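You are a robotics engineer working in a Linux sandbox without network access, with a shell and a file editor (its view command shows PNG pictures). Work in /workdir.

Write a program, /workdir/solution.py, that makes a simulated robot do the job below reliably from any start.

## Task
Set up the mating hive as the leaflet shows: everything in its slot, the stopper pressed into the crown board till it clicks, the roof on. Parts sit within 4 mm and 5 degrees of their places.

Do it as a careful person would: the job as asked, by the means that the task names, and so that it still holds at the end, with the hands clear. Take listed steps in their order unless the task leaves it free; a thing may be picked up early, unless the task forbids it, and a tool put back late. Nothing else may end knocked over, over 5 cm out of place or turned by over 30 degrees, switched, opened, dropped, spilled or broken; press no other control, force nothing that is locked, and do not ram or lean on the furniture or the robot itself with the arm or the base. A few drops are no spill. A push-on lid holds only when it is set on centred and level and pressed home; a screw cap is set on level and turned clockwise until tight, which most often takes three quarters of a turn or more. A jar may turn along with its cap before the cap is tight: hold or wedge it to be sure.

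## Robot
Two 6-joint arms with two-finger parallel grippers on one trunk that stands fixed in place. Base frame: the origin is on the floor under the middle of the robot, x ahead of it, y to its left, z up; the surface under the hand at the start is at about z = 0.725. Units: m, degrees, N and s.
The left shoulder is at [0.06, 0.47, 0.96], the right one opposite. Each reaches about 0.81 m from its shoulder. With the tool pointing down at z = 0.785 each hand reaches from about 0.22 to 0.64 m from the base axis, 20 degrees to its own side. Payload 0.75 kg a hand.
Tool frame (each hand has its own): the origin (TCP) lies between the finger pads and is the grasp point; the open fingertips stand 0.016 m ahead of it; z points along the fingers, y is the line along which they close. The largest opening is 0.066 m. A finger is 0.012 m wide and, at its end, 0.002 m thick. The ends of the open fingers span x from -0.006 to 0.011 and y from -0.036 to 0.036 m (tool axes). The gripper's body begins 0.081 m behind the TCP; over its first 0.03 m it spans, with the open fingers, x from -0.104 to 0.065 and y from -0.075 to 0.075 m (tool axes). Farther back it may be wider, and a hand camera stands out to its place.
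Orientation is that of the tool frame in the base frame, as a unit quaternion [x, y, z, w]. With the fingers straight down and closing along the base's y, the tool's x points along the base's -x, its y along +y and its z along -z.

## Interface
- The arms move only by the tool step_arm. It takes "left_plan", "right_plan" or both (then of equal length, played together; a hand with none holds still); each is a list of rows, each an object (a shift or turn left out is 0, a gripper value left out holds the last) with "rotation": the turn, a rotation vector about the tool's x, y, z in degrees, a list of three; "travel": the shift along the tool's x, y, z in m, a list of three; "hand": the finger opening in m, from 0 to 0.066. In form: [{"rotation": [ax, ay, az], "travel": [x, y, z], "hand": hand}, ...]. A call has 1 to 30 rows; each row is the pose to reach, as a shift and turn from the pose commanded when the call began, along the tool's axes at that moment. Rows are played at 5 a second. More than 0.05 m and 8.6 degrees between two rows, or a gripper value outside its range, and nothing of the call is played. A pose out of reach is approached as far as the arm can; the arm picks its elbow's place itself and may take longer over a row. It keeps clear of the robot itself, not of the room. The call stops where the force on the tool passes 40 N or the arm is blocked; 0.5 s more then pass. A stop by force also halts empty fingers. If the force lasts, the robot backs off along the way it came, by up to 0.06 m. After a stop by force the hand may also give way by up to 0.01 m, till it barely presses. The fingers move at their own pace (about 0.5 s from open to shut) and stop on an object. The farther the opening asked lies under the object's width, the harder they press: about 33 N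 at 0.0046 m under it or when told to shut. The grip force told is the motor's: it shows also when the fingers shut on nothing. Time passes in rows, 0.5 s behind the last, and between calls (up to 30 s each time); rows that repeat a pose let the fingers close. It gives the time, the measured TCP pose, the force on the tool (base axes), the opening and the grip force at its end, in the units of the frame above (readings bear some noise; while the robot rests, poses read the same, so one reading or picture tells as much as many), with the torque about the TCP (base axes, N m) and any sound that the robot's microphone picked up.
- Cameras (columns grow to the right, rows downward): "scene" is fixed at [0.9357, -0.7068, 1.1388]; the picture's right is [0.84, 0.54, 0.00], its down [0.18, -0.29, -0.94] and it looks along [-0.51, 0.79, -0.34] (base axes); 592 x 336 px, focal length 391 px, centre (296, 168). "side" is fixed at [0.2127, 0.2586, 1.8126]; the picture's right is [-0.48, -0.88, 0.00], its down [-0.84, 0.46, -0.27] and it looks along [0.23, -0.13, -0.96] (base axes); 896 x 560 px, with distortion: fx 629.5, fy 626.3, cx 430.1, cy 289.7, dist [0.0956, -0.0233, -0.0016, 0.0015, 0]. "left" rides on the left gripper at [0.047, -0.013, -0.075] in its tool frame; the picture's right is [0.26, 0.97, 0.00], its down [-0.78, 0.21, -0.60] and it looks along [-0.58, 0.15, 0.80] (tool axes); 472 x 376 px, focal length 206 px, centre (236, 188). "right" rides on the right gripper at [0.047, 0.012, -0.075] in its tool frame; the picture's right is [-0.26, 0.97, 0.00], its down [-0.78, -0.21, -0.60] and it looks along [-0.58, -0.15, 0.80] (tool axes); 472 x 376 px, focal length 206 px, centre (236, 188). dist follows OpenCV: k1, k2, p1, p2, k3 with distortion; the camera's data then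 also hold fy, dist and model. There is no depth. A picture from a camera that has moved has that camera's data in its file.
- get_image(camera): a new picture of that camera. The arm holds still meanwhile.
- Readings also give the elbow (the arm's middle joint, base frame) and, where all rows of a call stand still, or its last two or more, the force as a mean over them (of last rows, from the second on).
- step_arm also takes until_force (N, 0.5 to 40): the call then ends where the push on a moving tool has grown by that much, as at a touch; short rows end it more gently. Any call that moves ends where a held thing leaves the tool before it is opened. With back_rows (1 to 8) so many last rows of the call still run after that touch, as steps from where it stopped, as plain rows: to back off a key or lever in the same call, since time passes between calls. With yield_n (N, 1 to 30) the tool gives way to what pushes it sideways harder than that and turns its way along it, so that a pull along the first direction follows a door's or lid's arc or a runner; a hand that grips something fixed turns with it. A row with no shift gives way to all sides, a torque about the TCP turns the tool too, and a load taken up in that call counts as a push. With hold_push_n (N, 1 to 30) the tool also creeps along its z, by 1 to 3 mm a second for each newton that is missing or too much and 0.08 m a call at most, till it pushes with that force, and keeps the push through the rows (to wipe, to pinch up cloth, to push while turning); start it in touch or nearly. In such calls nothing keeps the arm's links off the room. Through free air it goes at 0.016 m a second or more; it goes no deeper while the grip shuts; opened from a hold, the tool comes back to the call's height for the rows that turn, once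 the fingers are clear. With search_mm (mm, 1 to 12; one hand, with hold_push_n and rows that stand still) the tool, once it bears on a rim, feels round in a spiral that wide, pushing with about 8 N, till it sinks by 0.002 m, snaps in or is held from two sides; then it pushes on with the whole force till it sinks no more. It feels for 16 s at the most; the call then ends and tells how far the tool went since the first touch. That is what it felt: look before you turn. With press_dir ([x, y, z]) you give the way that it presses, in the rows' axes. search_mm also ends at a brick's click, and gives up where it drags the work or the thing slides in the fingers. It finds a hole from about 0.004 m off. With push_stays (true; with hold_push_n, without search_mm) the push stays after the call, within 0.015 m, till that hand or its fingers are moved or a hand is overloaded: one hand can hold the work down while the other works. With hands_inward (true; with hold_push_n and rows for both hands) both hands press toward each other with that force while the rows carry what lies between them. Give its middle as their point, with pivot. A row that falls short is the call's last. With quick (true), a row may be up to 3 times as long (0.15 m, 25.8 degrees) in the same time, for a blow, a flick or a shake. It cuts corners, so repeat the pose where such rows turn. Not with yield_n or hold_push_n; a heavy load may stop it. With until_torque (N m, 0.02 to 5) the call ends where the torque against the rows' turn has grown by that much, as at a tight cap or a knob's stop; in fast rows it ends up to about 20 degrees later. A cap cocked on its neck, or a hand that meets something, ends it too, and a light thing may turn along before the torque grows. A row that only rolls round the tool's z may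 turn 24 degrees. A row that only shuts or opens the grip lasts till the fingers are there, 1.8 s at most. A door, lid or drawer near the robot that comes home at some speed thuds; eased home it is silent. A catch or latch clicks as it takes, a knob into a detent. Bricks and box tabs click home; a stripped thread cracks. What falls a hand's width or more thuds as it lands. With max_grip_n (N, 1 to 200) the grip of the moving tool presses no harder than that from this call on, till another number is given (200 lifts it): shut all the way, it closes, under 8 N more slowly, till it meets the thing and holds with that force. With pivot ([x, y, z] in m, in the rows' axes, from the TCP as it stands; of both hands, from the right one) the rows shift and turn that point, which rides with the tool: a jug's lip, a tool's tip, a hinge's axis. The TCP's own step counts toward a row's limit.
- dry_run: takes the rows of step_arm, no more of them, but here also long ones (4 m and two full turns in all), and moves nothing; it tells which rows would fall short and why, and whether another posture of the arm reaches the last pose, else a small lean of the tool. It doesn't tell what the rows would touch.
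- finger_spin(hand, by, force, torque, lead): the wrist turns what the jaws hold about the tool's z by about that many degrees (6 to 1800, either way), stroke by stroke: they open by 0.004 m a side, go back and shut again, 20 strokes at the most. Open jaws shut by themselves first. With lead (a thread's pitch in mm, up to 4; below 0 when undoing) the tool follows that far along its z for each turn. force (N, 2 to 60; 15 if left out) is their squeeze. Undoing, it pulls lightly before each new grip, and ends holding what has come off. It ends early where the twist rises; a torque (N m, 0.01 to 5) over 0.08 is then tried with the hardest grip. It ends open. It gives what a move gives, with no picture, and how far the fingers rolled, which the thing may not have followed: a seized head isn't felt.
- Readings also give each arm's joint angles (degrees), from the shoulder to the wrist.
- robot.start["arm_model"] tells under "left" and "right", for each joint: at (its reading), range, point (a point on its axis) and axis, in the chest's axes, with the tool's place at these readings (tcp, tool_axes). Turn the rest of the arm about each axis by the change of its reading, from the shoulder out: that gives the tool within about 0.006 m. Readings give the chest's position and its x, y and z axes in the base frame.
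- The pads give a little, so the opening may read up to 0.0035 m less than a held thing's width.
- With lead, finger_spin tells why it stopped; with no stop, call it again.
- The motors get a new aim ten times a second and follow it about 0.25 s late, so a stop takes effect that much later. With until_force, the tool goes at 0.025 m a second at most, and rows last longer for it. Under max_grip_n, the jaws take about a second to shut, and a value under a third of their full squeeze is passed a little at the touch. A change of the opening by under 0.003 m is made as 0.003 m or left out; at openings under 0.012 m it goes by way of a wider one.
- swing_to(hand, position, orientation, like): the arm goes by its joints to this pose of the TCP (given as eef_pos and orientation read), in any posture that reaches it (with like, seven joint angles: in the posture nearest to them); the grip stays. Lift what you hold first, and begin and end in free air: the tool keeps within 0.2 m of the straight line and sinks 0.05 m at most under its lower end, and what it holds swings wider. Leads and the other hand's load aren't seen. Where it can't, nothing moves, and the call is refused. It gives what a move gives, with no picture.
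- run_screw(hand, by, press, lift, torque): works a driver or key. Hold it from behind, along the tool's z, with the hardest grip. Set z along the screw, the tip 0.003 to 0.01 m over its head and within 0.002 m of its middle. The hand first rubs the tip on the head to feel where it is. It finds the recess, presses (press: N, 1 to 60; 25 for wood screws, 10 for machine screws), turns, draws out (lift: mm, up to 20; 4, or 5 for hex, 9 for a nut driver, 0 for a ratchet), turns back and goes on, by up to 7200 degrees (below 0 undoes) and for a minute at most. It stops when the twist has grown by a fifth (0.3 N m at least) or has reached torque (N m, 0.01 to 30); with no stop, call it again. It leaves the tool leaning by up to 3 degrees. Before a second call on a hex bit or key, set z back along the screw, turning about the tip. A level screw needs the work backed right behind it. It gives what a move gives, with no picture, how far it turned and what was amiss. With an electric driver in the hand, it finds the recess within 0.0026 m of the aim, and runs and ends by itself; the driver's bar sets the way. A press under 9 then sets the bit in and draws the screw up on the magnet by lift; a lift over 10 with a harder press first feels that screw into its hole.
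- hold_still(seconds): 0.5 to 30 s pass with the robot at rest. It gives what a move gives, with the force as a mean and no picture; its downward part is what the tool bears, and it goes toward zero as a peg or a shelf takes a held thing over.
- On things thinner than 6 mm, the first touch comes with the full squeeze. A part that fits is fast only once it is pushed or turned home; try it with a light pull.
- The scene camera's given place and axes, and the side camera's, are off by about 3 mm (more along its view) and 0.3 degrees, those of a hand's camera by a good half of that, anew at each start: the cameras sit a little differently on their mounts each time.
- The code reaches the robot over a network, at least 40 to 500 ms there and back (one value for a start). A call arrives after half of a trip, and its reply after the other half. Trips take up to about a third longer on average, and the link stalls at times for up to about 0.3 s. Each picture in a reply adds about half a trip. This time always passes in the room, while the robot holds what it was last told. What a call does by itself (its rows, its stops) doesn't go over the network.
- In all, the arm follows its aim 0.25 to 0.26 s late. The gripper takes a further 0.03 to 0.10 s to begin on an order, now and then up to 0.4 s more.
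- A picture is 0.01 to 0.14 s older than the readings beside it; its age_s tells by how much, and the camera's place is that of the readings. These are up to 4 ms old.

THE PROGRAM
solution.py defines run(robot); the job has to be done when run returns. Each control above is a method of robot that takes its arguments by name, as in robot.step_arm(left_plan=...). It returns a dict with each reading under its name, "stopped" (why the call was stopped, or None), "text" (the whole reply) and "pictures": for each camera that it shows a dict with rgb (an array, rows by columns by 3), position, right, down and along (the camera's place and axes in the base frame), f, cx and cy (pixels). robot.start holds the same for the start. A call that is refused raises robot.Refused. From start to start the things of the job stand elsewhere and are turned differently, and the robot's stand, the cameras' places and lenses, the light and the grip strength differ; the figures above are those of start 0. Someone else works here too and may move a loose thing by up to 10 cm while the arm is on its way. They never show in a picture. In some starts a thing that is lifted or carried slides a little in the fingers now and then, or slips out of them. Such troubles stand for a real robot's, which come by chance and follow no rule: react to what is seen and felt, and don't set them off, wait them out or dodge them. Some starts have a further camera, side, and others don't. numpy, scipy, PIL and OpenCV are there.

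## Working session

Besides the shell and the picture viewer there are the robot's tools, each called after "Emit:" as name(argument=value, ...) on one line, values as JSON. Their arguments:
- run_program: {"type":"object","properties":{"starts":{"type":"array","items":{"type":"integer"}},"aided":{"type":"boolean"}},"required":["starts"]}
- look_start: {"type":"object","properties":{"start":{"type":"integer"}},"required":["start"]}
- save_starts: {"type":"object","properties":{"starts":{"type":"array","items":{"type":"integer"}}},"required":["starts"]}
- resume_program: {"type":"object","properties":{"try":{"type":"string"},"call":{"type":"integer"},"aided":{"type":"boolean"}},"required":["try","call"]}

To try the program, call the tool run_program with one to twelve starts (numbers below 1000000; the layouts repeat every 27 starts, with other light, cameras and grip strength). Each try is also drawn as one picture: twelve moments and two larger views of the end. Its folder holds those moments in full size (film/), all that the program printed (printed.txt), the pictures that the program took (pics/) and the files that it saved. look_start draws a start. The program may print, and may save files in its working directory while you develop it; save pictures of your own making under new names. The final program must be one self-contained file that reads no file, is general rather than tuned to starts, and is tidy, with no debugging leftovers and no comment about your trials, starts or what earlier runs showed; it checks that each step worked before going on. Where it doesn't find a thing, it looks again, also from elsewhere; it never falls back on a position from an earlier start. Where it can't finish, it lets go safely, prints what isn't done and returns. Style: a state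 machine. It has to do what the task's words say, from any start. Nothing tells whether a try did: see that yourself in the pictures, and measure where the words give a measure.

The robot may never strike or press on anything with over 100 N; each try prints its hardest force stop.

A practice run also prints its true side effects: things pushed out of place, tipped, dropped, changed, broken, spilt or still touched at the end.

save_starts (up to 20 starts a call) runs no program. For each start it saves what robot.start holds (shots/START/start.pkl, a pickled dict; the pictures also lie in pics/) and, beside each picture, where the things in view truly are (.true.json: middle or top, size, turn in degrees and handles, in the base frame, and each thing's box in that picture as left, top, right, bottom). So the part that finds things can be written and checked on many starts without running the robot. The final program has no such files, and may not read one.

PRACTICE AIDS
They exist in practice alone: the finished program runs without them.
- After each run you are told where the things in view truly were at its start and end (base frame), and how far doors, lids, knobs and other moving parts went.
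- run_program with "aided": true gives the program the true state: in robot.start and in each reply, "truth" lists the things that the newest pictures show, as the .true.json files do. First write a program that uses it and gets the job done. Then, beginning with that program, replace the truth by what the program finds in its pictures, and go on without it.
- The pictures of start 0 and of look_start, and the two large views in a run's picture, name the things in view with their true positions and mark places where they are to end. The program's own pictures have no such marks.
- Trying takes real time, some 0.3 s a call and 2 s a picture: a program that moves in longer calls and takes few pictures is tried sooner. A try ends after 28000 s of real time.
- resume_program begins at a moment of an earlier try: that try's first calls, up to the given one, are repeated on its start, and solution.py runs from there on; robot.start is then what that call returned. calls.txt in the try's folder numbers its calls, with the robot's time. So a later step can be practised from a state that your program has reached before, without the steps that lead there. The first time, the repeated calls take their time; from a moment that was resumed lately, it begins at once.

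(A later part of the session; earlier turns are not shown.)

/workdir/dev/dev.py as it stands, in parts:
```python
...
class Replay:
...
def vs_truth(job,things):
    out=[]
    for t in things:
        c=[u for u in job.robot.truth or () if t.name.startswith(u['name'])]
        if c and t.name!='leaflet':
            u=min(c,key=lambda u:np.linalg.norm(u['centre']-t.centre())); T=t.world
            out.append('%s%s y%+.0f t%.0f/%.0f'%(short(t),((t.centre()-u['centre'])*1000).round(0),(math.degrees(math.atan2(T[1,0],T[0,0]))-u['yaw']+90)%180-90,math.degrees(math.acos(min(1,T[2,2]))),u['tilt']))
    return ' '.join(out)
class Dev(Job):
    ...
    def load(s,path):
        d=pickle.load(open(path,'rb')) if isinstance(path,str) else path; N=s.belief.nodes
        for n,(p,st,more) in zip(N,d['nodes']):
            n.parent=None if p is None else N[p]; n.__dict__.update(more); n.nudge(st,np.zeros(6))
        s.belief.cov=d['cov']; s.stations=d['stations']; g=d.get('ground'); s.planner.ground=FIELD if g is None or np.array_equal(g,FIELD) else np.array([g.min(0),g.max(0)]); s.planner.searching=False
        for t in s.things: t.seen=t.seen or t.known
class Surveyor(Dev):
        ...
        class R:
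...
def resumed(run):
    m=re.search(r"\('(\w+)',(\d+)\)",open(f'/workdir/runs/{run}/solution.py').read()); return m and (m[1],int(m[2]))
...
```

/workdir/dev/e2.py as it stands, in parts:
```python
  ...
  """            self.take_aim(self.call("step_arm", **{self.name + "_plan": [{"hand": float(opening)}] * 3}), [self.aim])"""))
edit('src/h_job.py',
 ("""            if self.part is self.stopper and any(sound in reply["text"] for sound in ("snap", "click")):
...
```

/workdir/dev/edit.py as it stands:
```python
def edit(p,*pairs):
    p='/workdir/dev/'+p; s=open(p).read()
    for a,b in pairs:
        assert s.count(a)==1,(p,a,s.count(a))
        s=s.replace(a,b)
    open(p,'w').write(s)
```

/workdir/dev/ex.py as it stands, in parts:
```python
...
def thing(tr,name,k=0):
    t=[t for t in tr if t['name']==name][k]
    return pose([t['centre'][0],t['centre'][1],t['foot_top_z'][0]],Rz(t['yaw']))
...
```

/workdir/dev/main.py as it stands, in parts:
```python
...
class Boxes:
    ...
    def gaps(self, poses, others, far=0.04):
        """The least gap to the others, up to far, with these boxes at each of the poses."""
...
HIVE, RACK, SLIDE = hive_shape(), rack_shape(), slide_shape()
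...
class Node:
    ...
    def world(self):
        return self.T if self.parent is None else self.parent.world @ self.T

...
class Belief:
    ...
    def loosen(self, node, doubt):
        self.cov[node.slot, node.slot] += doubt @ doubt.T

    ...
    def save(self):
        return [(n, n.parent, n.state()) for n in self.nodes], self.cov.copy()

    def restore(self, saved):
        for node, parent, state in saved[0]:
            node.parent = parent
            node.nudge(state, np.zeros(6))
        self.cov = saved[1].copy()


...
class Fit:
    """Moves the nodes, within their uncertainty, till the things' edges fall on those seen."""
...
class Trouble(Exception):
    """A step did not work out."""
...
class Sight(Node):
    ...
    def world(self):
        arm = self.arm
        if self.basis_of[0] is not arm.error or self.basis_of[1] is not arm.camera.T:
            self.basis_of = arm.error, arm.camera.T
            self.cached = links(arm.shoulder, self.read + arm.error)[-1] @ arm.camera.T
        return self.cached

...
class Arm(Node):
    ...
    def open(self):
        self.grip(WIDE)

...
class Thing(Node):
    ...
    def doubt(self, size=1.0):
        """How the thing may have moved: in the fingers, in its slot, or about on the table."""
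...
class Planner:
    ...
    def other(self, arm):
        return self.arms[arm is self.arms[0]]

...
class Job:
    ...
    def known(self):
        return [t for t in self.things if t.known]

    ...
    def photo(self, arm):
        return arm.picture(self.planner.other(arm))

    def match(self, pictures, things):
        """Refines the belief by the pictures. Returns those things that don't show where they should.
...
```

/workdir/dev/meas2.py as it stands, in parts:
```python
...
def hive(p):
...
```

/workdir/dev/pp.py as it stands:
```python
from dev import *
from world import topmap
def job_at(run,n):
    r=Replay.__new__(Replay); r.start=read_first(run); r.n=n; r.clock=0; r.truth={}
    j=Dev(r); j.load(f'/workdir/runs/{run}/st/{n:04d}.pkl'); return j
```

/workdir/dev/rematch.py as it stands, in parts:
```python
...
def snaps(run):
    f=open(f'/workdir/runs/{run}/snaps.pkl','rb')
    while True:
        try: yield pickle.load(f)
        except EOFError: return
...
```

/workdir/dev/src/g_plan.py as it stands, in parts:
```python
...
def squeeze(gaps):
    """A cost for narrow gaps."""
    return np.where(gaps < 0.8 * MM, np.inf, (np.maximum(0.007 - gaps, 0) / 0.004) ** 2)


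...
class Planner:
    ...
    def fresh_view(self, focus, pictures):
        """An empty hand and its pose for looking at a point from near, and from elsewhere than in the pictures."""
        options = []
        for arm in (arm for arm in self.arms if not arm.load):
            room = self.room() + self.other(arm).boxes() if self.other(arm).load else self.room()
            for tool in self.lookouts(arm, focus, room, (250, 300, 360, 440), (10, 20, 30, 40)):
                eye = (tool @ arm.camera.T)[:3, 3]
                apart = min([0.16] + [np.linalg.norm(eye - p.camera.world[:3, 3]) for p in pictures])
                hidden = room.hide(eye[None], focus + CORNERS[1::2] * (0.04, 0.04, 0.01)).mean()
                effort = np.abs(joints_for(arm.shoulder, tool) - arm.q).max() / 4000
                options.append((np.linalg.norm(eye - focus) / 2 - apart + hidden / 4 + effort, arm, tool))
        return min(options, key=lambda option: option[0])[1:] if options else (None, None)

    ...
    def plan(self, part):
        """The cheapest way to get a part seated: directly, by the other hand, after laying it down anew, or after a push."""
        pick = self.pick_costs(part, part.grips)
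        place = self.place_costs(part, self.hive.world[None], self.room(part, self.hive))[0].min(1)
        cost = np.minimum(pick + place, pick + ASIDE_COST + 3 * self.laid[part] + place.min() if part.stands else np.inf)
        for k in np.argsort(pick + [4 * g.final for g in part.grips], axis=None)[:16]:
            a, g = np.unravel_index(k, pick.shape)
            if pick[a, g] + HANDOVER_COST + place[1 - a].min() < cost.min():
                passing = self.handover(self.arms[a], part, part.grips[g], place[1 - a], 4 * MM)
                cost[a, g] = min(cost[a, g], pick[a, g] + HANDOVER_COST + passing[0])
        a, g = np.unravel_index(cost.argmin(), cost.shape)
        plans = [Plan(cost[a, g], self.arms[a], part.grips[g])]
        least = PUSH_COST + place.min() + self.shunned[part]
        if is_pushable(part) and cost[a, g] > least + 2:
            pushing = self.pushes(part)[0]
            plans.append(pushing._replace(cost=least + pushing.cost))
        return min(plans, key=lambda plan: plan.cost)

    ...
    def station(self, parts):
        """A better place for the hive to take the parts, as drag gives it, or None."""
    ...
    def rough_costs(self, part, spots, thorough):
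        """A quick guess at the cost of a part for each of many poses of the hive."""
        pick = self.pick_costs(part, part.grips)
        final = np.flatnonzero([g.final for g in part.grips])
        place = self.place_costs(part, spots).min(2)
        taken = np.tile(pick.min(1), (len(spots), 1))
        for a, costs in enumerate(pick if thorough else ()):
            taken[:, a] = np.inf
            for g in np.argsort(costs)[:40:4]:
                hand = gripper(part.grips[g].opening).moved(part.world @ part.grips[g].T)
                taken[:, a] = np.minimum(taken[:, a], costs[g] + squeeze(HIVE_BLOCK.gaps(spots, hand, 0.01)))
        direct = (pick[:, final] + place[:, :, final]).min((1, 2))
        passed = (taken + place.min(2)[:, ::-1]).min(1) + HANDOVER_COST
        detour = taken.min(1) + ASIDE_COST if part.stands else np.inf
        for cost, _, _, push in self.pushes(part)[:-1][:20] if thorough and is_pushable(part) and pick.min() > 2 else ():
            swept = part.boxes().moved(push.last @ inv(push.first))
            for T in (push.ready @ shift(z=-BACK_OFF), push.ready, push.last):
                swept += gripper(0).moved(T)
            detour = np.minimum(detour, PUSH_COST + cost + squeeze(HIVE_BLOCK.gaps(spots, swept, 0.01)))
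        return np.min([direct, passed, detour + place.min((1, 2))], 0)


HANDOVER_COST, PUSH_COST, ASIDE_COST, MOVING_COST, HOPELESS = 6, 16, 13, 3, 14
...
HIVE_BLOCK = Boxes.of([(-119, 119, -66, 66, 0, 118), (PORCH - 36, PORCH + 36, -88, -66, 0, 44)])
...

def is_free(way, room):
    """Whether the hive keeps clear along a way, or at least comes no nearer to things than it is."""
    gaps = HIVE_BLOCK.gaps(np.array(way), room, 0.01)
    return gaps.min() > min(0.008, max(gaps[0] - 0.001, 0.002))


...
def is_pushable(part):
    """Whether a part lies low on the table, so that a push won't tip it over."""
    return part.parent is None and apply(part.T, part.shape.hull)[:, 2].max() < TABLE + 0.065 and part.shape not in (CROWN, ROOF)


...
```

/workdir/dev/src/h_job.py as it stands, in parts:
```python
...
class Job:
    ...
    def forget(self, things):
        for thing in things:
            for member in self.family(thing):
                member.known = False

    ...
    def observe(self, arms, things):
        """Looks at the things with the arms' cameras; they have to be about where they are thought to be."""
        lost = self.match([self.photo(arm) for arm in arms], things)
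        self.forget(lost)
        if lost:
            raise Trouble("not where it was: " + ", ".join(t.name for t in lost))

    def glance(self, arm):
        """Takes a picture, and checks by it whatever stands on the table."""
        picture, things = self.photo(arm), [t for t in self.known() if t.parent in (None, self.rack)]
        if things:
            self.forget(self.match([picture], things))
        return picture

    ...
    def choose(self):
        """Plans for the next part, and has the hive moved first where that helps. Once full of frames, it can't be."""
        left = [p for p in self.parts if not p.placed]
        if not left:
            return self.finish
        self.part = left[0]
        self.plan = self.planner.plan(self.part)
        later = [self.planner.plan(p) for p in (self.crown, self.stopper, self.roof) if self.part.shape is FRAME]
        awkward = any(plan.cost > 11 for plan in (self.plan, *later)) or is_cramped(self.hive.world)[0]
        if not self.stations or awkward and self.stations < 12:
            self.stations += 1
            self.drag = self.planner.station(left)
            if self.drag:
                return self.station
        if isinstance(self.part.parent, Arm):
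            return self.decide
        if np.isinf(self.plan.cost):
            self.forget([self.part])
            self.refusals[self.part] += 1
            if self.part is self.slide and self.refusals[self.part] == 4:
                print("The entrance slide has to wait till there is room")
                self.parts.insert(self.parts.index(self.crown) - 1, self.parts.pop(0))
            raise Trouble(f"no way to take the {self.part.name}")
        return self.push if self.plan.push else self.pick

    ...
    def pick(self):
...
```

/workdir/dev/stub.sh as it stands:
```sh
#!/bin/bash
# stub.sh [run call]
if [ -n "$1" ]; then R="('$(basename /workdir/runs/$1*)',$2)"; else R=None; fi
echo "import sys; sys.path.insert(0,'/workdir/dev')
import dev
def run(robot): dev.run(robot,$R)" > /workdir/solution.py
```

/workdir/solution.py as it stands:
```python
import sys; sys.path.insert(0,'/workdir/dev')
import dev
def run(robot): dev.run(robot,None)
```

View /workdir/v/a.png

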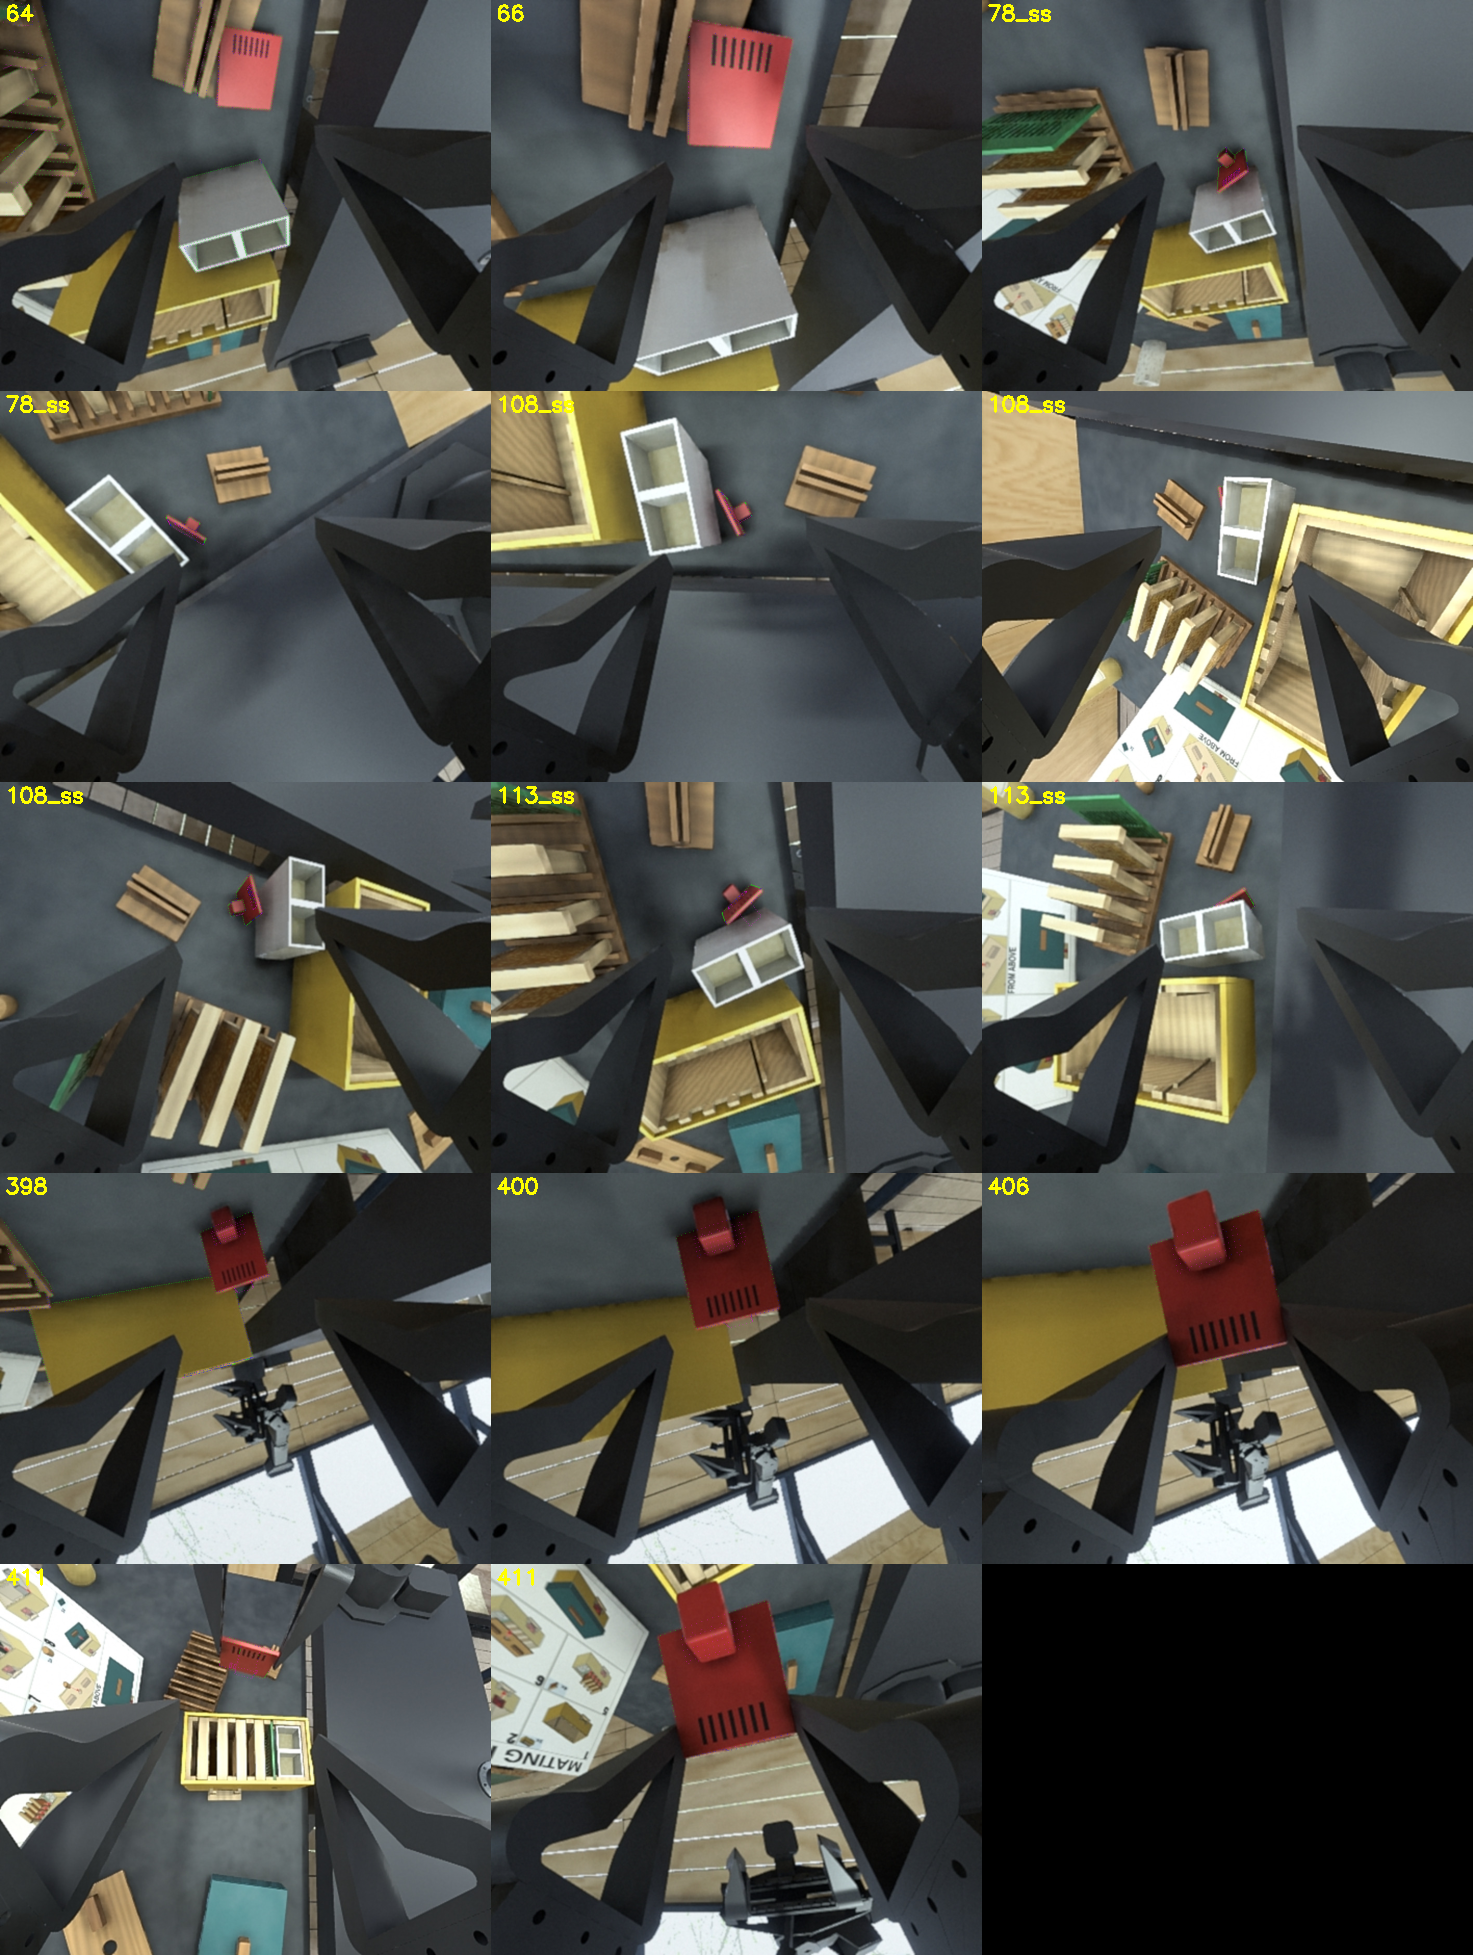

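```bash
cd /workdir/dev; cat rematch.py; cat src/c_vision.py | sed -n '/^class Fit/,$p'; cd ../runs; for d in 04[5-9]* 05*; do [ -f $d/log.txt ] && awk -v d=$d '/take (left|right) entrance slide/{w=$NF; t=1; next} t==1&&/   width/{m=$NF; t=2; next} t==1&&/Trouble/{if(w>20)print d,w,"-",$0; t=0} t==2{ if(w>20) print d,w,m,($0~/left the tool/?"LOST":"ok"); t=0}' $d/log.txt; done | awk '{k=$2" "int($3+.5)" "$4" "$5" "$6" "$7" "$8; c[k]++} END{for(k in c)print c[k],k}' | sort -k2,2n -k3,3n
```

```text
# rematch.py RUN n0 n1 [chain]: runs the recorded matches again with the present code
from dev import *
def snaps(run):
    f=open(f'/workdir/runs/{run}/snaps.pkl','rb')
    while True:
        try: yield pickle.load(f)
        except EOFError: return
def rematch(run,n0,n1,chain=False):
    name=full(run); r=Replay(name); R=resumed(name); calls=[x for x in r.L[1:] if not isinstance(x[2],str)]; base=R[1] if R else 0
    os.system('rm -rf /tmp/rp'); os.makedirs('/tmp/rp'); os.chdir('/tmp/rp'); job=Dev(r); job.snap=lambda *a:None; last=None
    for S in snaps(name):
        if not n0<=S['n']<=n1: continue
        N=job.belief.nodes
        if last is None or not chain or [x[0] for x in S['nodes']]!=[x[0] for x in last['nodes']]:
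            job.load(S)
            for t in job.things:
                if last and isinstance(t.parent,Arm) and t.grips: job.belief.reset(t,t.at_pads(spread(2, 0.4, 2, 0.8, 3.5, 0.6)))
        else:
            for k in range(last['n'],S['n']):
                if calls[k-base][0]!='get_image':
                    for a in job.arms: a.sense(calls[k-base][2])
            for t in (job.things[k] for k in S['things']):
                if isinstance(t.parent,Arm): job.belief.loosen(t,t.doubt(0.3))
                if t is job.hive: job.belief.loosen(t,t.doubt(0.2))
        last=S; pics=[]; job.part=None if S['part'] is None else job.things[S['part']]
        for n in S['pics']:
            _,a,rep=calls[n-1-base]; r.n=n; r.truth=rep.get('truth') or r.truth; arm=job.arms[a['camera']=='right']
            arm.call=lambda *x,**k:rep; pics.append(job.photo(arm))
        job.match(pics,[job.things[k] for k in S['things']])
    return job
if __name__=='__main__': rematch(sys.argv[1],int(sys.argv[2]),int(sys.argv[3]),len(sys.argv)>4)
class Fit:
    """Moves the nodes, within their uncertainty, till the things' edges fall on those seen."""
    TRUST = 0.25
    SHAKE = spread(0.15, 0.15, 0.25, 0.05, 0.05, 0.05)

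    def __init__(self, belief, pictures, things, scene, tries=3, reach=60):
        self.belief, self.things, self.scene, self.reach = belief, things, scene, reach
        self.pairs = [(p, t) for p in pictures for t in things]
        self.start = [(node, node.state()) for node in belief.nodes]
        self.rng = np.random.default_rng(0)
        self.whiten()
        self.z, self.cov = np.zeros(self.root.shape[1]), np.eye(self.root.shape[1])
        self.draw()
        results = []
        for z in self.guesses(tries):
            self.set(z)
            self.refine(3.5, 2.2, 1.5)
            self.refine(1.3, 1.0)
            results.append((self.judge(), self.z))
        self.set(max(results, key=lambda r: r[0])[1])
        self.refine(1.0, 0.8)
        self.merit = self.judge()

    def whiten(self):
        """Finds the few independent unit normal quantities that show in the pictures."""
        M = np.array([self.belief.relative(t, p.camera) for p, t in self.pairs])
        scaled = (M * np.array([1, 1, 1, 0.1, 0.1, 0.1])[:, None]).reshape(-1, M.shape[2])
        size, way = np.linalg.eigh(scaled @ self.belief.cov @ scaled.T)
        keep = size > 1e-10
        self.root = self.belief.cov @ scaled.T @ (way[:, keep] / np.sqrt(size[keep]))
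        self.steps = dict(zip(self.pairs, M @ self.root))

    def set(self, z):
        self.z, x = z, self.root @ z
        for node, state in self.start:
            node.nudge(state, x[node.slot])

    def draw(self):
        self.lines = [o for o in (Outline(p, t, self.scene) for p, t in self.pairs) if len(o.points) > 2]
        if self.lines:
            self.J = np.vstack([o.jacobian() @ self.steps[o.picture, o.thing] for o in self.lines])
            self.weight = np.concatenate([o.weight for o in self.lines])
            ends = np.cumsum([0] + [len(o.points) for o in self.lines])
            self.rows = [slice(a, b) for a, b in zip(ends, ends[1:])]

    def profiles(self, reach, pitch=1.0):
        return (np.vstack(x) for x in zip(*(o.profile(reach, pitch) for o in self.lines)))

    def guesses(self, tries, draws=500):
        """Distinct starting points, from random sets of likely edge matches."""
        if not self.lines:
            return [self.z]
        wander = np.linalg.norm(self.J, axis=1)
        reach = int(np.clip(2.5 * np.percentile(wander, 85) + 2, 4, self.reach))
        score, at = self.profiles(reach)
        odds = (score ** 2 * self.weight[:, None] * np.exp(-0.5 * (at / (1.5 * wander[:, None] + 1)) ** 2)).ravel()
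        if odds.sum() <= 0:
            return [self.z]
        Z = [self.z[None]]
        for k in (2, 3, 4, 6):
            pick = self.rng.choice(len(odds), (draws, k), p=odds / odds.sum())
            A = self.J[pick // score.shape[1]]
            Z.append((A * np.linalg.solve(A @ A.transpose(0, 2, 1) + 0.7 * np.eye(k), at.ravel()[pick][..., None])).sum(1))
        Z = np.vstack(Z)
        some = self.rng.permutation(len(score))[:300]
        J, weight = self.J[some], self.weight[some] * len(score) / len(some)
        score, at, rows = score[some].astype(np.float32), at[some], np.arange(len(some))
        apart = np.subtract.outer(*[np.arange(score.shape[1], dtype=np.float32)] * 2)
        for width in (2.5, 1.8, 1.2):
            near = score[:, None, :] * np.exp(-0.5 * (apart / width) ** 2)
            where = np.clip(np.rint(Z @ J.T) + reach, 0, 2 * reach).astype(int)
            value = near.max(2)[rows, where] * weight
            best = np.argsort(0.5 * (Z * Z).sum(1) - self.TRUST * value.sum(1))[:60]
            goal = at[rows, near.argmax(2)[rows, where[best]]]
            WJ = value[best][:, :, None] * J * self.TRUST / width
            Z = np.linalg.solve(WJ.transpose(0, 2, 1) @ J + np.eye(J.shape[1]), (WJ * goal[:, :, None]).sum(1)[..., None])[..., 0]
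        out = []
        for z in Z:
            if len(out) < tries and all(np.average((J @ (z - y)) ** 2, weights=weight) > 4 for y in out):
                out.append(z)
        return out

    def matches(self, width):
        score, at = self.profiles(2.5 * width + 1, 0.5 if width < 2 else 1.0)
        near = score * np.exp(-0.5 * (at / width) ** 2)
        rows, k = np.arange(len(near)), near.argmax(1)
        return near[rows, k] * self.weight, at[rows, k]

    def refine(self, *widths):
        self.draw()
        for width in widths if self.lines else ():
            value, goal = self.matches(width)
            self.stiffness = value * self.TRUST / (0.5 * width) ** 2
            WJ = self.J * self.stiffness[:, None]
            self.set(self.z + np.linalg.solve(WJ.T @ self.J + np.eye(len(self.z)), WJ.T @ goal - self.z))

    def judge(self):
        """Sets for each thing the edge length that should show, and the share of it that does."""
        self.due, found, self.convincing = dict.fromkeys(self.things, 0.0), dict.fromkeys(self.things, 0.0), []
        if self.lines:
            value = self.matches(1.0)[0]
            for line, rows in zip(self.lines, self.rows):
                found[line.thing] += value[rows].sum()
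                self.due[line.thing] += line.weight.sum()
                if value[rows].sum() > 5 + 0.1 * line.weight.sum():
                    self.convincing.append((line, rows))
        self.share = {t: found[t] / (self.due[t] + 1) for t in self.things}
        return self.TRUST * (sum(found.values()) - 0.3 * sum(self.due.values())) - 0.5 * self.z @ self.z

    def keep(self):
        """Narrows the belief by what was clearly seen, allowing for small errors of shape and lens."""
        gain = np.eye(len(self.z))
        for line, rows in self.convincing:
            J, steps = line.jacobian(), self.steps[line.picture, line.thing]
            told = (J * self.stiffness[rows, None]).T @ J
            shake = adjoint(inv(line.thing.world) @ line.picture.camera.world) @ self.SHAKE
            gain += steps.T @ np.linalg.solve(np.eye(6) + told @ shake @ shake.T, told) @ steps
        self.belief.cov = self.belief.cov - self.root @ (np.eye(len(gain)) - np.linalg.inv(gain)) @ self.root.T
1 50.0 48 ok    
68 50.0 49 ok    
4 51.1 48 ok    
1 53.2 45 ok    
1 53.2 48 ok    
2 53.2 49 ok    
2 53.2 51 ok    
1 56.0 55 ok    
1 60.0 52 LOST    
1 60.0 58 ok    
```

```bash
cd /workdir/dev; ls ../runs/*/snaps.pkl | wc -l; df -h /workdir | tail -1; cat > flipt.py <<'E'
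from rematch import *
import multiprocessing as mp
def one(name):
    r=Replay(name); R=resumed(name); calls=[x for x in r.L[1:] if not isinstance(x[2],str)]; base=R[1] if R else 0
    os.makedirs('/tmp/rp',exist_ok=True); os.chdir('/tmp/rp'); job=Dev(r); job.snap=lambda *a:None; out=[]
    s=job.slide; si=job.things.index(s)
    for S in snaps(name):
        if S['things']!=[si]: continue
        job.load(S); pics=[]
        for n in S['pics']:
            _,a,rep=calls[n-1-base]; r.n=n; r.truth=rep.get('truth') or r.truth; arm=job.arms[a['camera']=='right']
            arm.call=lambda *x,**k:rep; pics.append(job.photo(arm))
        if Job.match(job,pics,[s]): continue
        before=job.belief.save(); res=[]; t0=time.process_time()
        for T in s.turns:
            s.T=s.T@T; job.belief.loosen(s,s.doubt(2))
            f=Fit(job.belief,pics,[s],job.known(),tries=2); res.append((f.merit,f.share[s],f.due[s])); job.belief.restore(before)
        res=np.array(res); k=res[1:,0].argmax()+1
        out.append('%s %d %s %s own %.1f %.2f/%.0f other[%d] %.1f %.2f/%.0f diff %.1f %.1fs %s'%(name,S['n'],'held' if s.parent else 'table',len(pics),*res[0],k,*res[k],res[k,0]-res[0,0],time.process_time()-t0,vs_truth(job,[s])))
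    return out
if __name__=='__main__':
    names=[p.split('/')[-2] for p in sorted(glob.glob('/workdir/runs/*/snaps.pkl'))]
    with mp.Pool(2) as P, open('/workdir/dev/flipt.txt','w') as f:
        for o in P.imap(one,names): f.write(''.join(l+'\n' for l in o)); f.flush()
E
timeout 560 python flipt.py 2>&1 | tail -5; wc -l flipt.txt; awk '{print $12,$0}' flipt.txt | sort -gr | head -50 | cut -d' ' -f2-
```

```text
136
/dev/vda        252G   23G   59G  28% /
1036 flipt.txt
057_start1030 469 held 2 own -0.7 0.29/209 other[5] 20.9 0.64/256 diff 21.6 1.0s slide[-0. 23. -5.] y+1 t16/164
057_start1030 487 held 2 own -1.4 0.27/203 other[5] 20.1 0.64/250 diff 21.5 1.1s slide[-0. 23. -4.] y+1 t16/164
057_start1030 433 held 2 own -1.8 0.27/204 other[5] 19.7 0.65/251 diff 21.5 1.0s slide[-1. 24. -4.] y+0 t15/164
057_start1030 415 held 2 own -1.7 0.27/208 other[5] 19.8 0.64/253 diff 21.5 1.0s slide[-1. 23. -5.] y+0 t16/164
057_start1030 505 held 2 own -1.4 0.27/209 other[5] 19.3 0.63/251 diff 20.7 0.9s slide[-0. 22. -4.] y+1 t16/164
057_start1030 450 held 2 own -7.3 0.21/308 other[5] 13.1 0.50/290 diff 20.3 1.0s slide[-0. 23. -4.] y+1 t16/166
057_start1030 501 held 2 own -0.1 0.30/199 other[5] 17.3 0.63/213 diff 17.4 0.8s slide[-1. 23. -4.] y+1 t16/164
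057_start1030 483 held 2 own -0.0 0.30/200 other[5] 17.1 0.62/212 diff 17.1 1.0s slide[-1. 23. -5.] y+1 t16/164
057_start1030 459 held 1 own -1.2 0.27/148 other[5] 15.6 0.69/158 diff 16.8 0.6s slide[-1. 23. -6.] y+1 t14/167
057_start1030 465 held 2 own 0.6 0.31/202 other[5] 17.3 0.63/214 diff 16.7 1.0s slide[-0. 22. -5.] y+1 t16/164
057_start1030 429 held 2 own 0.2 0.30/196 other[5] 16.6 0.64/205 diff 16.3 0.9s slide[-1. 23. -5.] y+0 t16/165
057_start1030 411 held 2 own -0.1 0.30/200 other[5] 16.2 0.62/214 diff 16.3 1.0s slide[-1. 23. -6.] y+0 t16/164
057_start1030 446 held 2 own -3.7 0.25/242 other[5] 12.4 0.53/228 diff 16.1 0.9s slide[-0. 24. -5.] y+1 t16/166
057_start1030 495 held 1 own -1.2 0.26/142 other[5] 14.7 0.68/156 diff 15.9 0.6s slide[-1. 23. -5.] y+1 t16/164
057_start1030 477 held 1 own -1.3 0.26/148 other[5] 14.5 0.67/156 diff 15.8 0.6s slide[-1. 23. -5.] y+1 t17/164
057_start1030 406 held 1 own -2.0 0.24/150 other[5] 13.3 0.64/163 diff 15.3 0.6s slide[-7. 19. -1.] y+1 t1/180
057_start1030 423 held 1 own -1.1 0.27/141 other[5] 14.0 0.68/154 diff 15.1 0.6s slide[-1. 24. -6.] y-0 t17/164
057_start1030 440 held 1 own -0.7 0.29/160 other[5] 14.0 0.67/155 diff 14.7 0.6s slide[-2. 24. -5.] y+0 t18/164
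057_start1030 400 table 1 own 0.3 0.31/168 other[5] 11.5 0.56/177 diff 11.3 0.5s slide[-8. 19. -1.] y+1 t0/180
023_start6 2263 table 1 own 9.3 0.52/168 other[1] 12.5 0.55/196 diff 3.1 0.4s slide[14. -2.  1.] y+0 t64/64
023_start6 2749 table 1 own 10.5 0.56/158 other[1] 13.1 0.58/185 diff 2.6 0.4s slide[14. -1.  1.] y+0 t64/64
023_start6 3255 table 1 own 1.6 0.34/144 other[5] 4.0 0.45/107 diff 2.5 0.4s slide[14.  1.  1.] y+0 t64/64
023_start6 1079 table 1 own 5.4 0.46/136 other[1] 7.5 0.59/103 diff 2.2 0.5s slide[15. -0.  1.] y-0 t64/64
023_start6 911 table 1 own 1.7 0.34/157 other[4] 3.7 0.38/178 diff 2.0 0.4s slide[14. -1.  1.] y-0 t64/64
023_start6 2507 table 1 own 5.3 0.45/138 other[1] 7.0 0.58/100 diff 1.7 0.4s slide[14. -1.  1.] y+0 t64/64
023_start6 1934 table 1 own 0.9 0.32/144 other[5] 2.6 0.39/109 diff 1.7 0.5s slide[15. -0.  1.] y+0 t64/64
023_start6 1510 table 1 own -1.1 0.27/149 other[5] 0.5 0.32/111 diff 1.7 0.4s slide[14. -0.  1.] y-0 t64/64
023_start6 2916 table 1 own 0.7 0.32/149 other[5] 2.2 0.38/111 diff 1.5 0.5s slide[15. -1.  1.] y+1 t64/64
051_start50 50 table 1 own 1.4 0.34/137 other[1] 2.8 0.41/99 diff 1.4 0.5s slide[ 0. -4.  1.] y+0 t64/64
023_start6 2833 table 1 own 2.8 0.37/160 other[5] 4.0 0.42/126 diff 1.2 0.5s slide[16. -1.  0.] y+0 t63/64
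023_start6 1466 table 1 own 2.1 0.35/151 other[5] 3.3 0.40/130 diff 1.2 0.4s slide[15. -1.  1.] y+0 t65/64
023_start6 423 table 1 own 5.8 0.47/136 other[1] 6.9 0.58/98 diff 1.1 0.6s slide[14. -0.  1.] y+0 t64/64
023_start6 1176 table 1 own 6.8 0.49/141 other[4] 7.9 0.49/166 diff 1.0 0.5s slide[14. -1.  0.] y+1 t64/64
023_start6 260 table 1 own 1.0 0.33/150 other[5] 1.9 0.37/112 diff 0.9 0.5s slide[14. -0.  1.] y-0 t65/64
023_start6 1854 table 1 own 2.7 0.37/142 other[5] 3.6 0.43/108 diff 0.9 0.4s slide[15. -1.  1.] y-0 t63/64
054_start1031 108 held 1 own -2.1 0.11/44 other[6] -1.3 0.30/116 diff 0.8 0.6s slide[-3. 10. -6.] y+21 t69/69
023_start6 751 table 1 own 6.5 0.50/128 other[4] 7.1 0.54/118 diff 0.7 0.5s slide[15. -1.  1.] y+0 t64/64
023_start6 2441 table 1 own -1.4 0.27/184 other[4] -0.7 0.28/139 diff 0.7 0.4s slide[14. -1.  1.] y+0 t64/64
023_start6 2106 table 1 own 6.5 0.49/135 other[1] 7.2 0.59/98 diff 0.7 0.4s slide[15. -2.  1.] y+0 t64/64
023_start6 1575 table 1 own 7.1 0.48/152 other[1] 7.8 0.58/109 diff 0.7 0.4s slide[15. -1.  1.] y+0 t64/64
050_start113 154 table 1 own 6.4 0.48/136 other[1] 7.0 0.58/98 diff 0.6 0.4s slide[ 0. -2.  1.] y+0 t64/64
046_start20 52 table 1 own 7.9 0.53/137 other[1] 8.3 0.63/99 diff 0.4 0.5s slide[ 2. -1.  2.] y+0 t64/64
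023_start6 379 table 1 own 2.8 0.40/106 other[4] 3.2 0.41/115 diff 0.4 0.5s slide[15. -1.  1.] y+1 t64/64
023_start6 1113 table 1 own 3.9 0.41/138 other[1] 4.3 0.45/113 diff 0.4 0.5s slide[14.  0.  1.] y+0 t64/64
023_start6 3074 table 1 own 2.0 0.35/165 other[4] 2.3 0.35/177 diff 0.3 0.4s slide[14. -1.  1.] y+1 t64/64
057_start1037 51 table 1 own 2.4 0.48/52 other[4] 2.7 0.48/63 diff 0.2 0.3s slide[-5. -1.  0.] y-1 t64/64
030_start10 177 held 2 own 7.6 0.42/266 other[1] 7.8 0.42/264 diff 0.2 0.6s slide[11. -2.  1.] y-1 t17/16
052_start1008 84 held 1 own 4.2 0.45/108 other[1] 4.3 0.46/107 diff 0.1 0.3s slide[ 2.  1. -0.] y+0 t30/29
052_start1003 140 held 1 own 4.0 0.42/132 other[1] 4.0 0.42/132 diff 0.1 0.3s slide[-2.  4.  0.] y+1 t21/17
050_start26 83 held 1 own 0.4 0.35/43 other[1] 0.5 0.35/43 diff 0.1 0.3s slide[ 6. -2. -1.] y-1 t37/36
```

```bash
cd /workdir/dev; cp -r src src_bak_1300; cat > e1.py <<'E'
from edit import edit
edit('src/g_plan.py',
("""        cost = np.minimum(pick + place, pick + ASIDE_COST + 3 * self.laid[part] + place.min() if part.stands else np.inf)
""","""        cost = pick + np.minimum(place, detours(part, place.min(1))[:, None] + 3 * self.laid[part])
"""),
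("""        if is_pushable(part) and cost[a, g] > least + 2:
""","""        if is_pushable(part) and cost[a, g] > least + 2 and (pick.min() > 2 or not part.stands):
"""),
("""        options = []
        for k in np.argsort(cost)[:min(60, np.isfinite(cost).sum()):4]:
""","""        options, count = [], min(60, np.isfinite(cost).sum())
        for k in {*np.argsort(cost)[:count:4], *np.argsort(cost + 60 * np.abs(spots[:, 1, 3]))[:count:6]}:
"""),
("""        detour = taken.min(1) + ASIDE_COST if part.stands else np.inf
""","""        laid, pushed = (taken + detours(part, place.min(2))).min(1), np.inf
"""),
("""            detour = np.minimum(detour, PUSH_COST + cost + squeeze(HIVE_BLOCK.gaps(spots, swept, 0.01)))
        return np.min([direct, passed, detour + place.min((1, 2))], 0)
""","""            pushed = np.minimum(pushed, PUSH_COST + cost + squeeze(HIVE_BLOCK.gaps(spots, swept, 0.01)))
        return np.min([direct, passed, laid, pushed + place.min((1, 2))], 0)
"""),
("""def is_free(way, room):
""",'''def detours(part, place):
    """Each arm's cost of laying the part down and having it seated from there, given each arm's cost of seating it.
    The slide comes to lie on its knob, so that the arm that takes it up has to pass it on."""
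    same = 2 * HOPELESS if part.shape is SLIDE else 0
    return np.minimum(place + same, place[..., ::-1]) + (ASIDE_COST if part.stands else np.inf)


def is_free(way, room):
'''))
edit('src/h_job.py',
("""            self.drag = self.planner.station(left)
            if self.drag:
""","""            self.drag = self.planner.station(left)
            if not self.drag and self.part is self.slide and self.plan.cost > 2 * HOPELESS:
                self.drag = self.planner.station([self.part])
            if self.drag:
"""),
("""        lost = self.match([self.photo(arm) for arm in arms], things)
        self.forget(lost)
""","""        pictures = [self.photo(arm) for arm in arms]
        lost = self.match(pictures, things)
        if things == [self.slide] and self.turn_over(self.slide, pictures):
            raise Trouble("the entrance slide is another way up than it seemed")
        self.forget(lost)
"""),
("""    def glance(self, arm):
""",'''    def turn_over(self, thing, pictures):
        """Changes the belief to another way up of much the same outline, if that fits clearly better."""
        before, results = self.belief.save(), []
        for k, turn in enumerate(thing.turns):
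            thing.T = thing.T @ turn
            self.belief.loosen(thing, thing.doubt(2))
            fit = Fit(self.belief, pictures, [thing], self.known(), tries=2)
            if not k or fit.share[thing] > 0.4:
                results.append((fit.merit - 6.5 * (k > 0), k, self.belief.save()))
            self.belief.restore(before)
        _, k, after = max(results, key=lambda result: result[0])
        if k:
            self.belief.restore(after)
        return k > 0

    def glance(self, arm):
'''))
E
python e1.py; ./build.sh; cat > q2.py <<'E'
from pp import *
run='057_start1025'
for n in (28,48,72):
    j=job_at(run,n); P=j.planner; s=j.slide
    P.searching=False
    print(n,'plan',P.plan(s).cost,[round(P.plan(p).cost,1) for p in j.parts])
    for parts in (j.parts,[s]):
        t0=time.time(); d=P.station(parts); 
        if d:
            T=j.hive.T; j.hive.T=d[3][-1]
            print('   ',len(parts),'%.0fs'%(time.time()-t0),'drag %.1f'%d[0],j.hive.world[:2,3],'%.0f'%math.degrees(math.atan2(j.hive.world[1,0],j.hive.world[0,0])),[round(P.plan(p).cost,1) for p in j.parts]); j.hive.T=T
        else: print('   ',len(parts),None)
E
python q2.py
```

```text
28 plan inf [np.float64(inf), np.float64(4.6), np.float64(0.7), np.float64(0.2), np.float64(1.0), np.float64(0.2), np.float64(1.0), np.float64(0.3), np.float64(0.1), np.float64(2.0)]
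    10 4s drag 1.5 [ 0.48 -0.06] 178 [np.float64(6.9), np.float64(0.0), np.float64(0.0), np.float64(0.2), np.float64(0.0), np.float64(0.7), np.float64(6.4), np.float64(1.4), np.float64(0.1), np.float64(2.7)]
    1 6s drag 2.4 [ 0.5  -0.03] 177 [np.float64(6.9), np.float64(0.3), np.float64(0.0), np.float64(0.6), np.float64(0.3), np.float64(2.7), np.float64(inf), np.float64(0.9), np.float64(0.1), np.float64(2.6)]
48 plan 42.81725993152169 [np.float64(42.8), np.float64(0.0), np.float64(0.0), np.float64(0.0), np.float64(0.0), np.float64(0.0), np.float64(1.0), np.float64(1.2), np.float64(0.0), np.float64(2.7)]
    10 None
    1 8s drag 3.7 [0.51 0.06] 172 [np.float64(7.4), np.float64(2.5), np.float64(0.0), np.float64(5.2), np.float64(1.6), np.float64(9.1), np.float64(inf), np.float64(0.3), np.float64(1.0), np.float64(0.1)]
72 plan 41.35642666286893 [np.float64(41.4), np.float64(0.0), np.float64(0.0), np.float64(0.0), np.float64(0.0), np.float64(0.0), np.float64(1.0), np.float64(1.2), np.float64(0.0), np.float64(2.7)]
    10 6s drag 3.5 [ 0.5  -0.01] -73 [np.float64(6.5), np.float64(0.2), np.float64(2.8), np.float64(0.9), np.float64(0.4), np.float64(1.3), np.float64(11.0), np.float64(0.3), np.float64(0.4), np.float64(0.5)]
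    1 8s drag 3.7 [0.51 0.06] 172 [np.float64(6.1), np.float64(2.4), np.float64(0.0), np.float64(6.0), np.float64(1.5), np.float64(9.0), np.float64(inf), np.float64(0.3), np.float64(1.0), np.float64(0.1)]
```

```bash
cd /workdir/dev; ls ../runs/057_start1030/st | tr '\n' ' '; ./stub.sh 057_start1030 395; cat ../solution.py
```

```text
0036.pkl 0060.pkl 0078.pkl 0096.pkl 0100.pkl 0108.pkl 0119.pkl 0159.pkl 0206.pkl 0254.pkl 0295.pkl 0339.pkl 0395.pkl 0422.pkl 0439.pkl 0458.pkl 0476.pkl 0494.pkl 0513.pkl import sys; sys.path.insert(0,'/workdir/dev')
import dev
def run(robot): dev.run(robot,('057_start1030',395))
```

Emit:
resume_program(try="057_start1030", call=395, aided=true)

```text
start 1030: the program ran to its end; ended at 1279 s after 201 calls; force stops 0; side effects: none; picture: runs/058_start1030/film.png
truly, at the start (base frame, m): mating hive middle [0.39, 0.046, 0.784], turned -74.0 degrees; fondant feeder middle [0.261, -0.139, 0.773], turned -81.0 degrees; comb frame middle [0.468, -0.153, 0.781], turned -102.0 degrees; comb frame middle [0.459, -0.196, 0.781], turned -102.0 degrees; comb frame middle [0.449, -0.239, 0.781], turned -102.0 degrees; comb frame middle [0.44, -0.282, 0.781], turned -102.0 degrees; queen excluder middle [0.431, -0.321, 0.786], turned -102.0 degrees; entrance slide middle [0.236, -0.268, 0.734], turned 172.0 degrees; crown board middle [0.551, 0.346, 0.736], turned -61.0 degrees; hive roof middle [0.32, 0.356, 0.758], turned 84.0 degrees; stopper middle [0.428, -0.425, 0.736], turned 171.0 degrees; frame holder middle [0.45, -0.234, 0.738], turned -102.0 degrees; slide holder middle [0.268, -0.293, 0.741], turned -22.0 degrees; leaflet middle [0.681, -0.043, 0.858], turned -87.0 degrees; syrup bottle middle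 [0.79, -0.48, 0.855], turned -78.0 degrees
truly, at the end (base frame, m): mating hive middle [0.334, -0.006, 0.784], turned -176.0 degrees; fondant feeder middle [0.255, -0.023, 0.785], turned 4.0 degrees; comb frame middle [0.349, -0.015, 0.793], turned -176.0 degrees; comb frame middle [0.315, -0.019, 0.793], turned -176.0 degrees; comb frame middle [0.384, -0.014, 0.793], turned -175.0 degrees; comb frame middle [0.419, -0.012, 0.793], turned 4.0 degrees; queen excluder middle [0.289, -0.02, 0.786], turned -175.0 degrees; entrance slide middle [0.369, 0.064, 0.765], turned -176.0 degrees; crown board middle [0.334, -0.016, 0.848], turned 4.0 degrees; hive roof middle [0.334, -0.018, 0.862], turned 4.0 degrees; stopper middle [0.334, -0.016, 0.848], turned 85.0 degrees; slide holder middle [0.278, -0.297, 0.741], turned -18.0 degrees; frame holder middle [0.45, -0.234, 0.738], turned -102.0 degrees
Trouble: the entrance slide is another way up than it seemed x1; The hive is set up x1 |  596  1279s END placed ['slide', 'exclud', 'feeder', 'fr1', 'fr2', 'fr3', 'fr4', 'board', 'stoppe', 'roof'] real 226s
```

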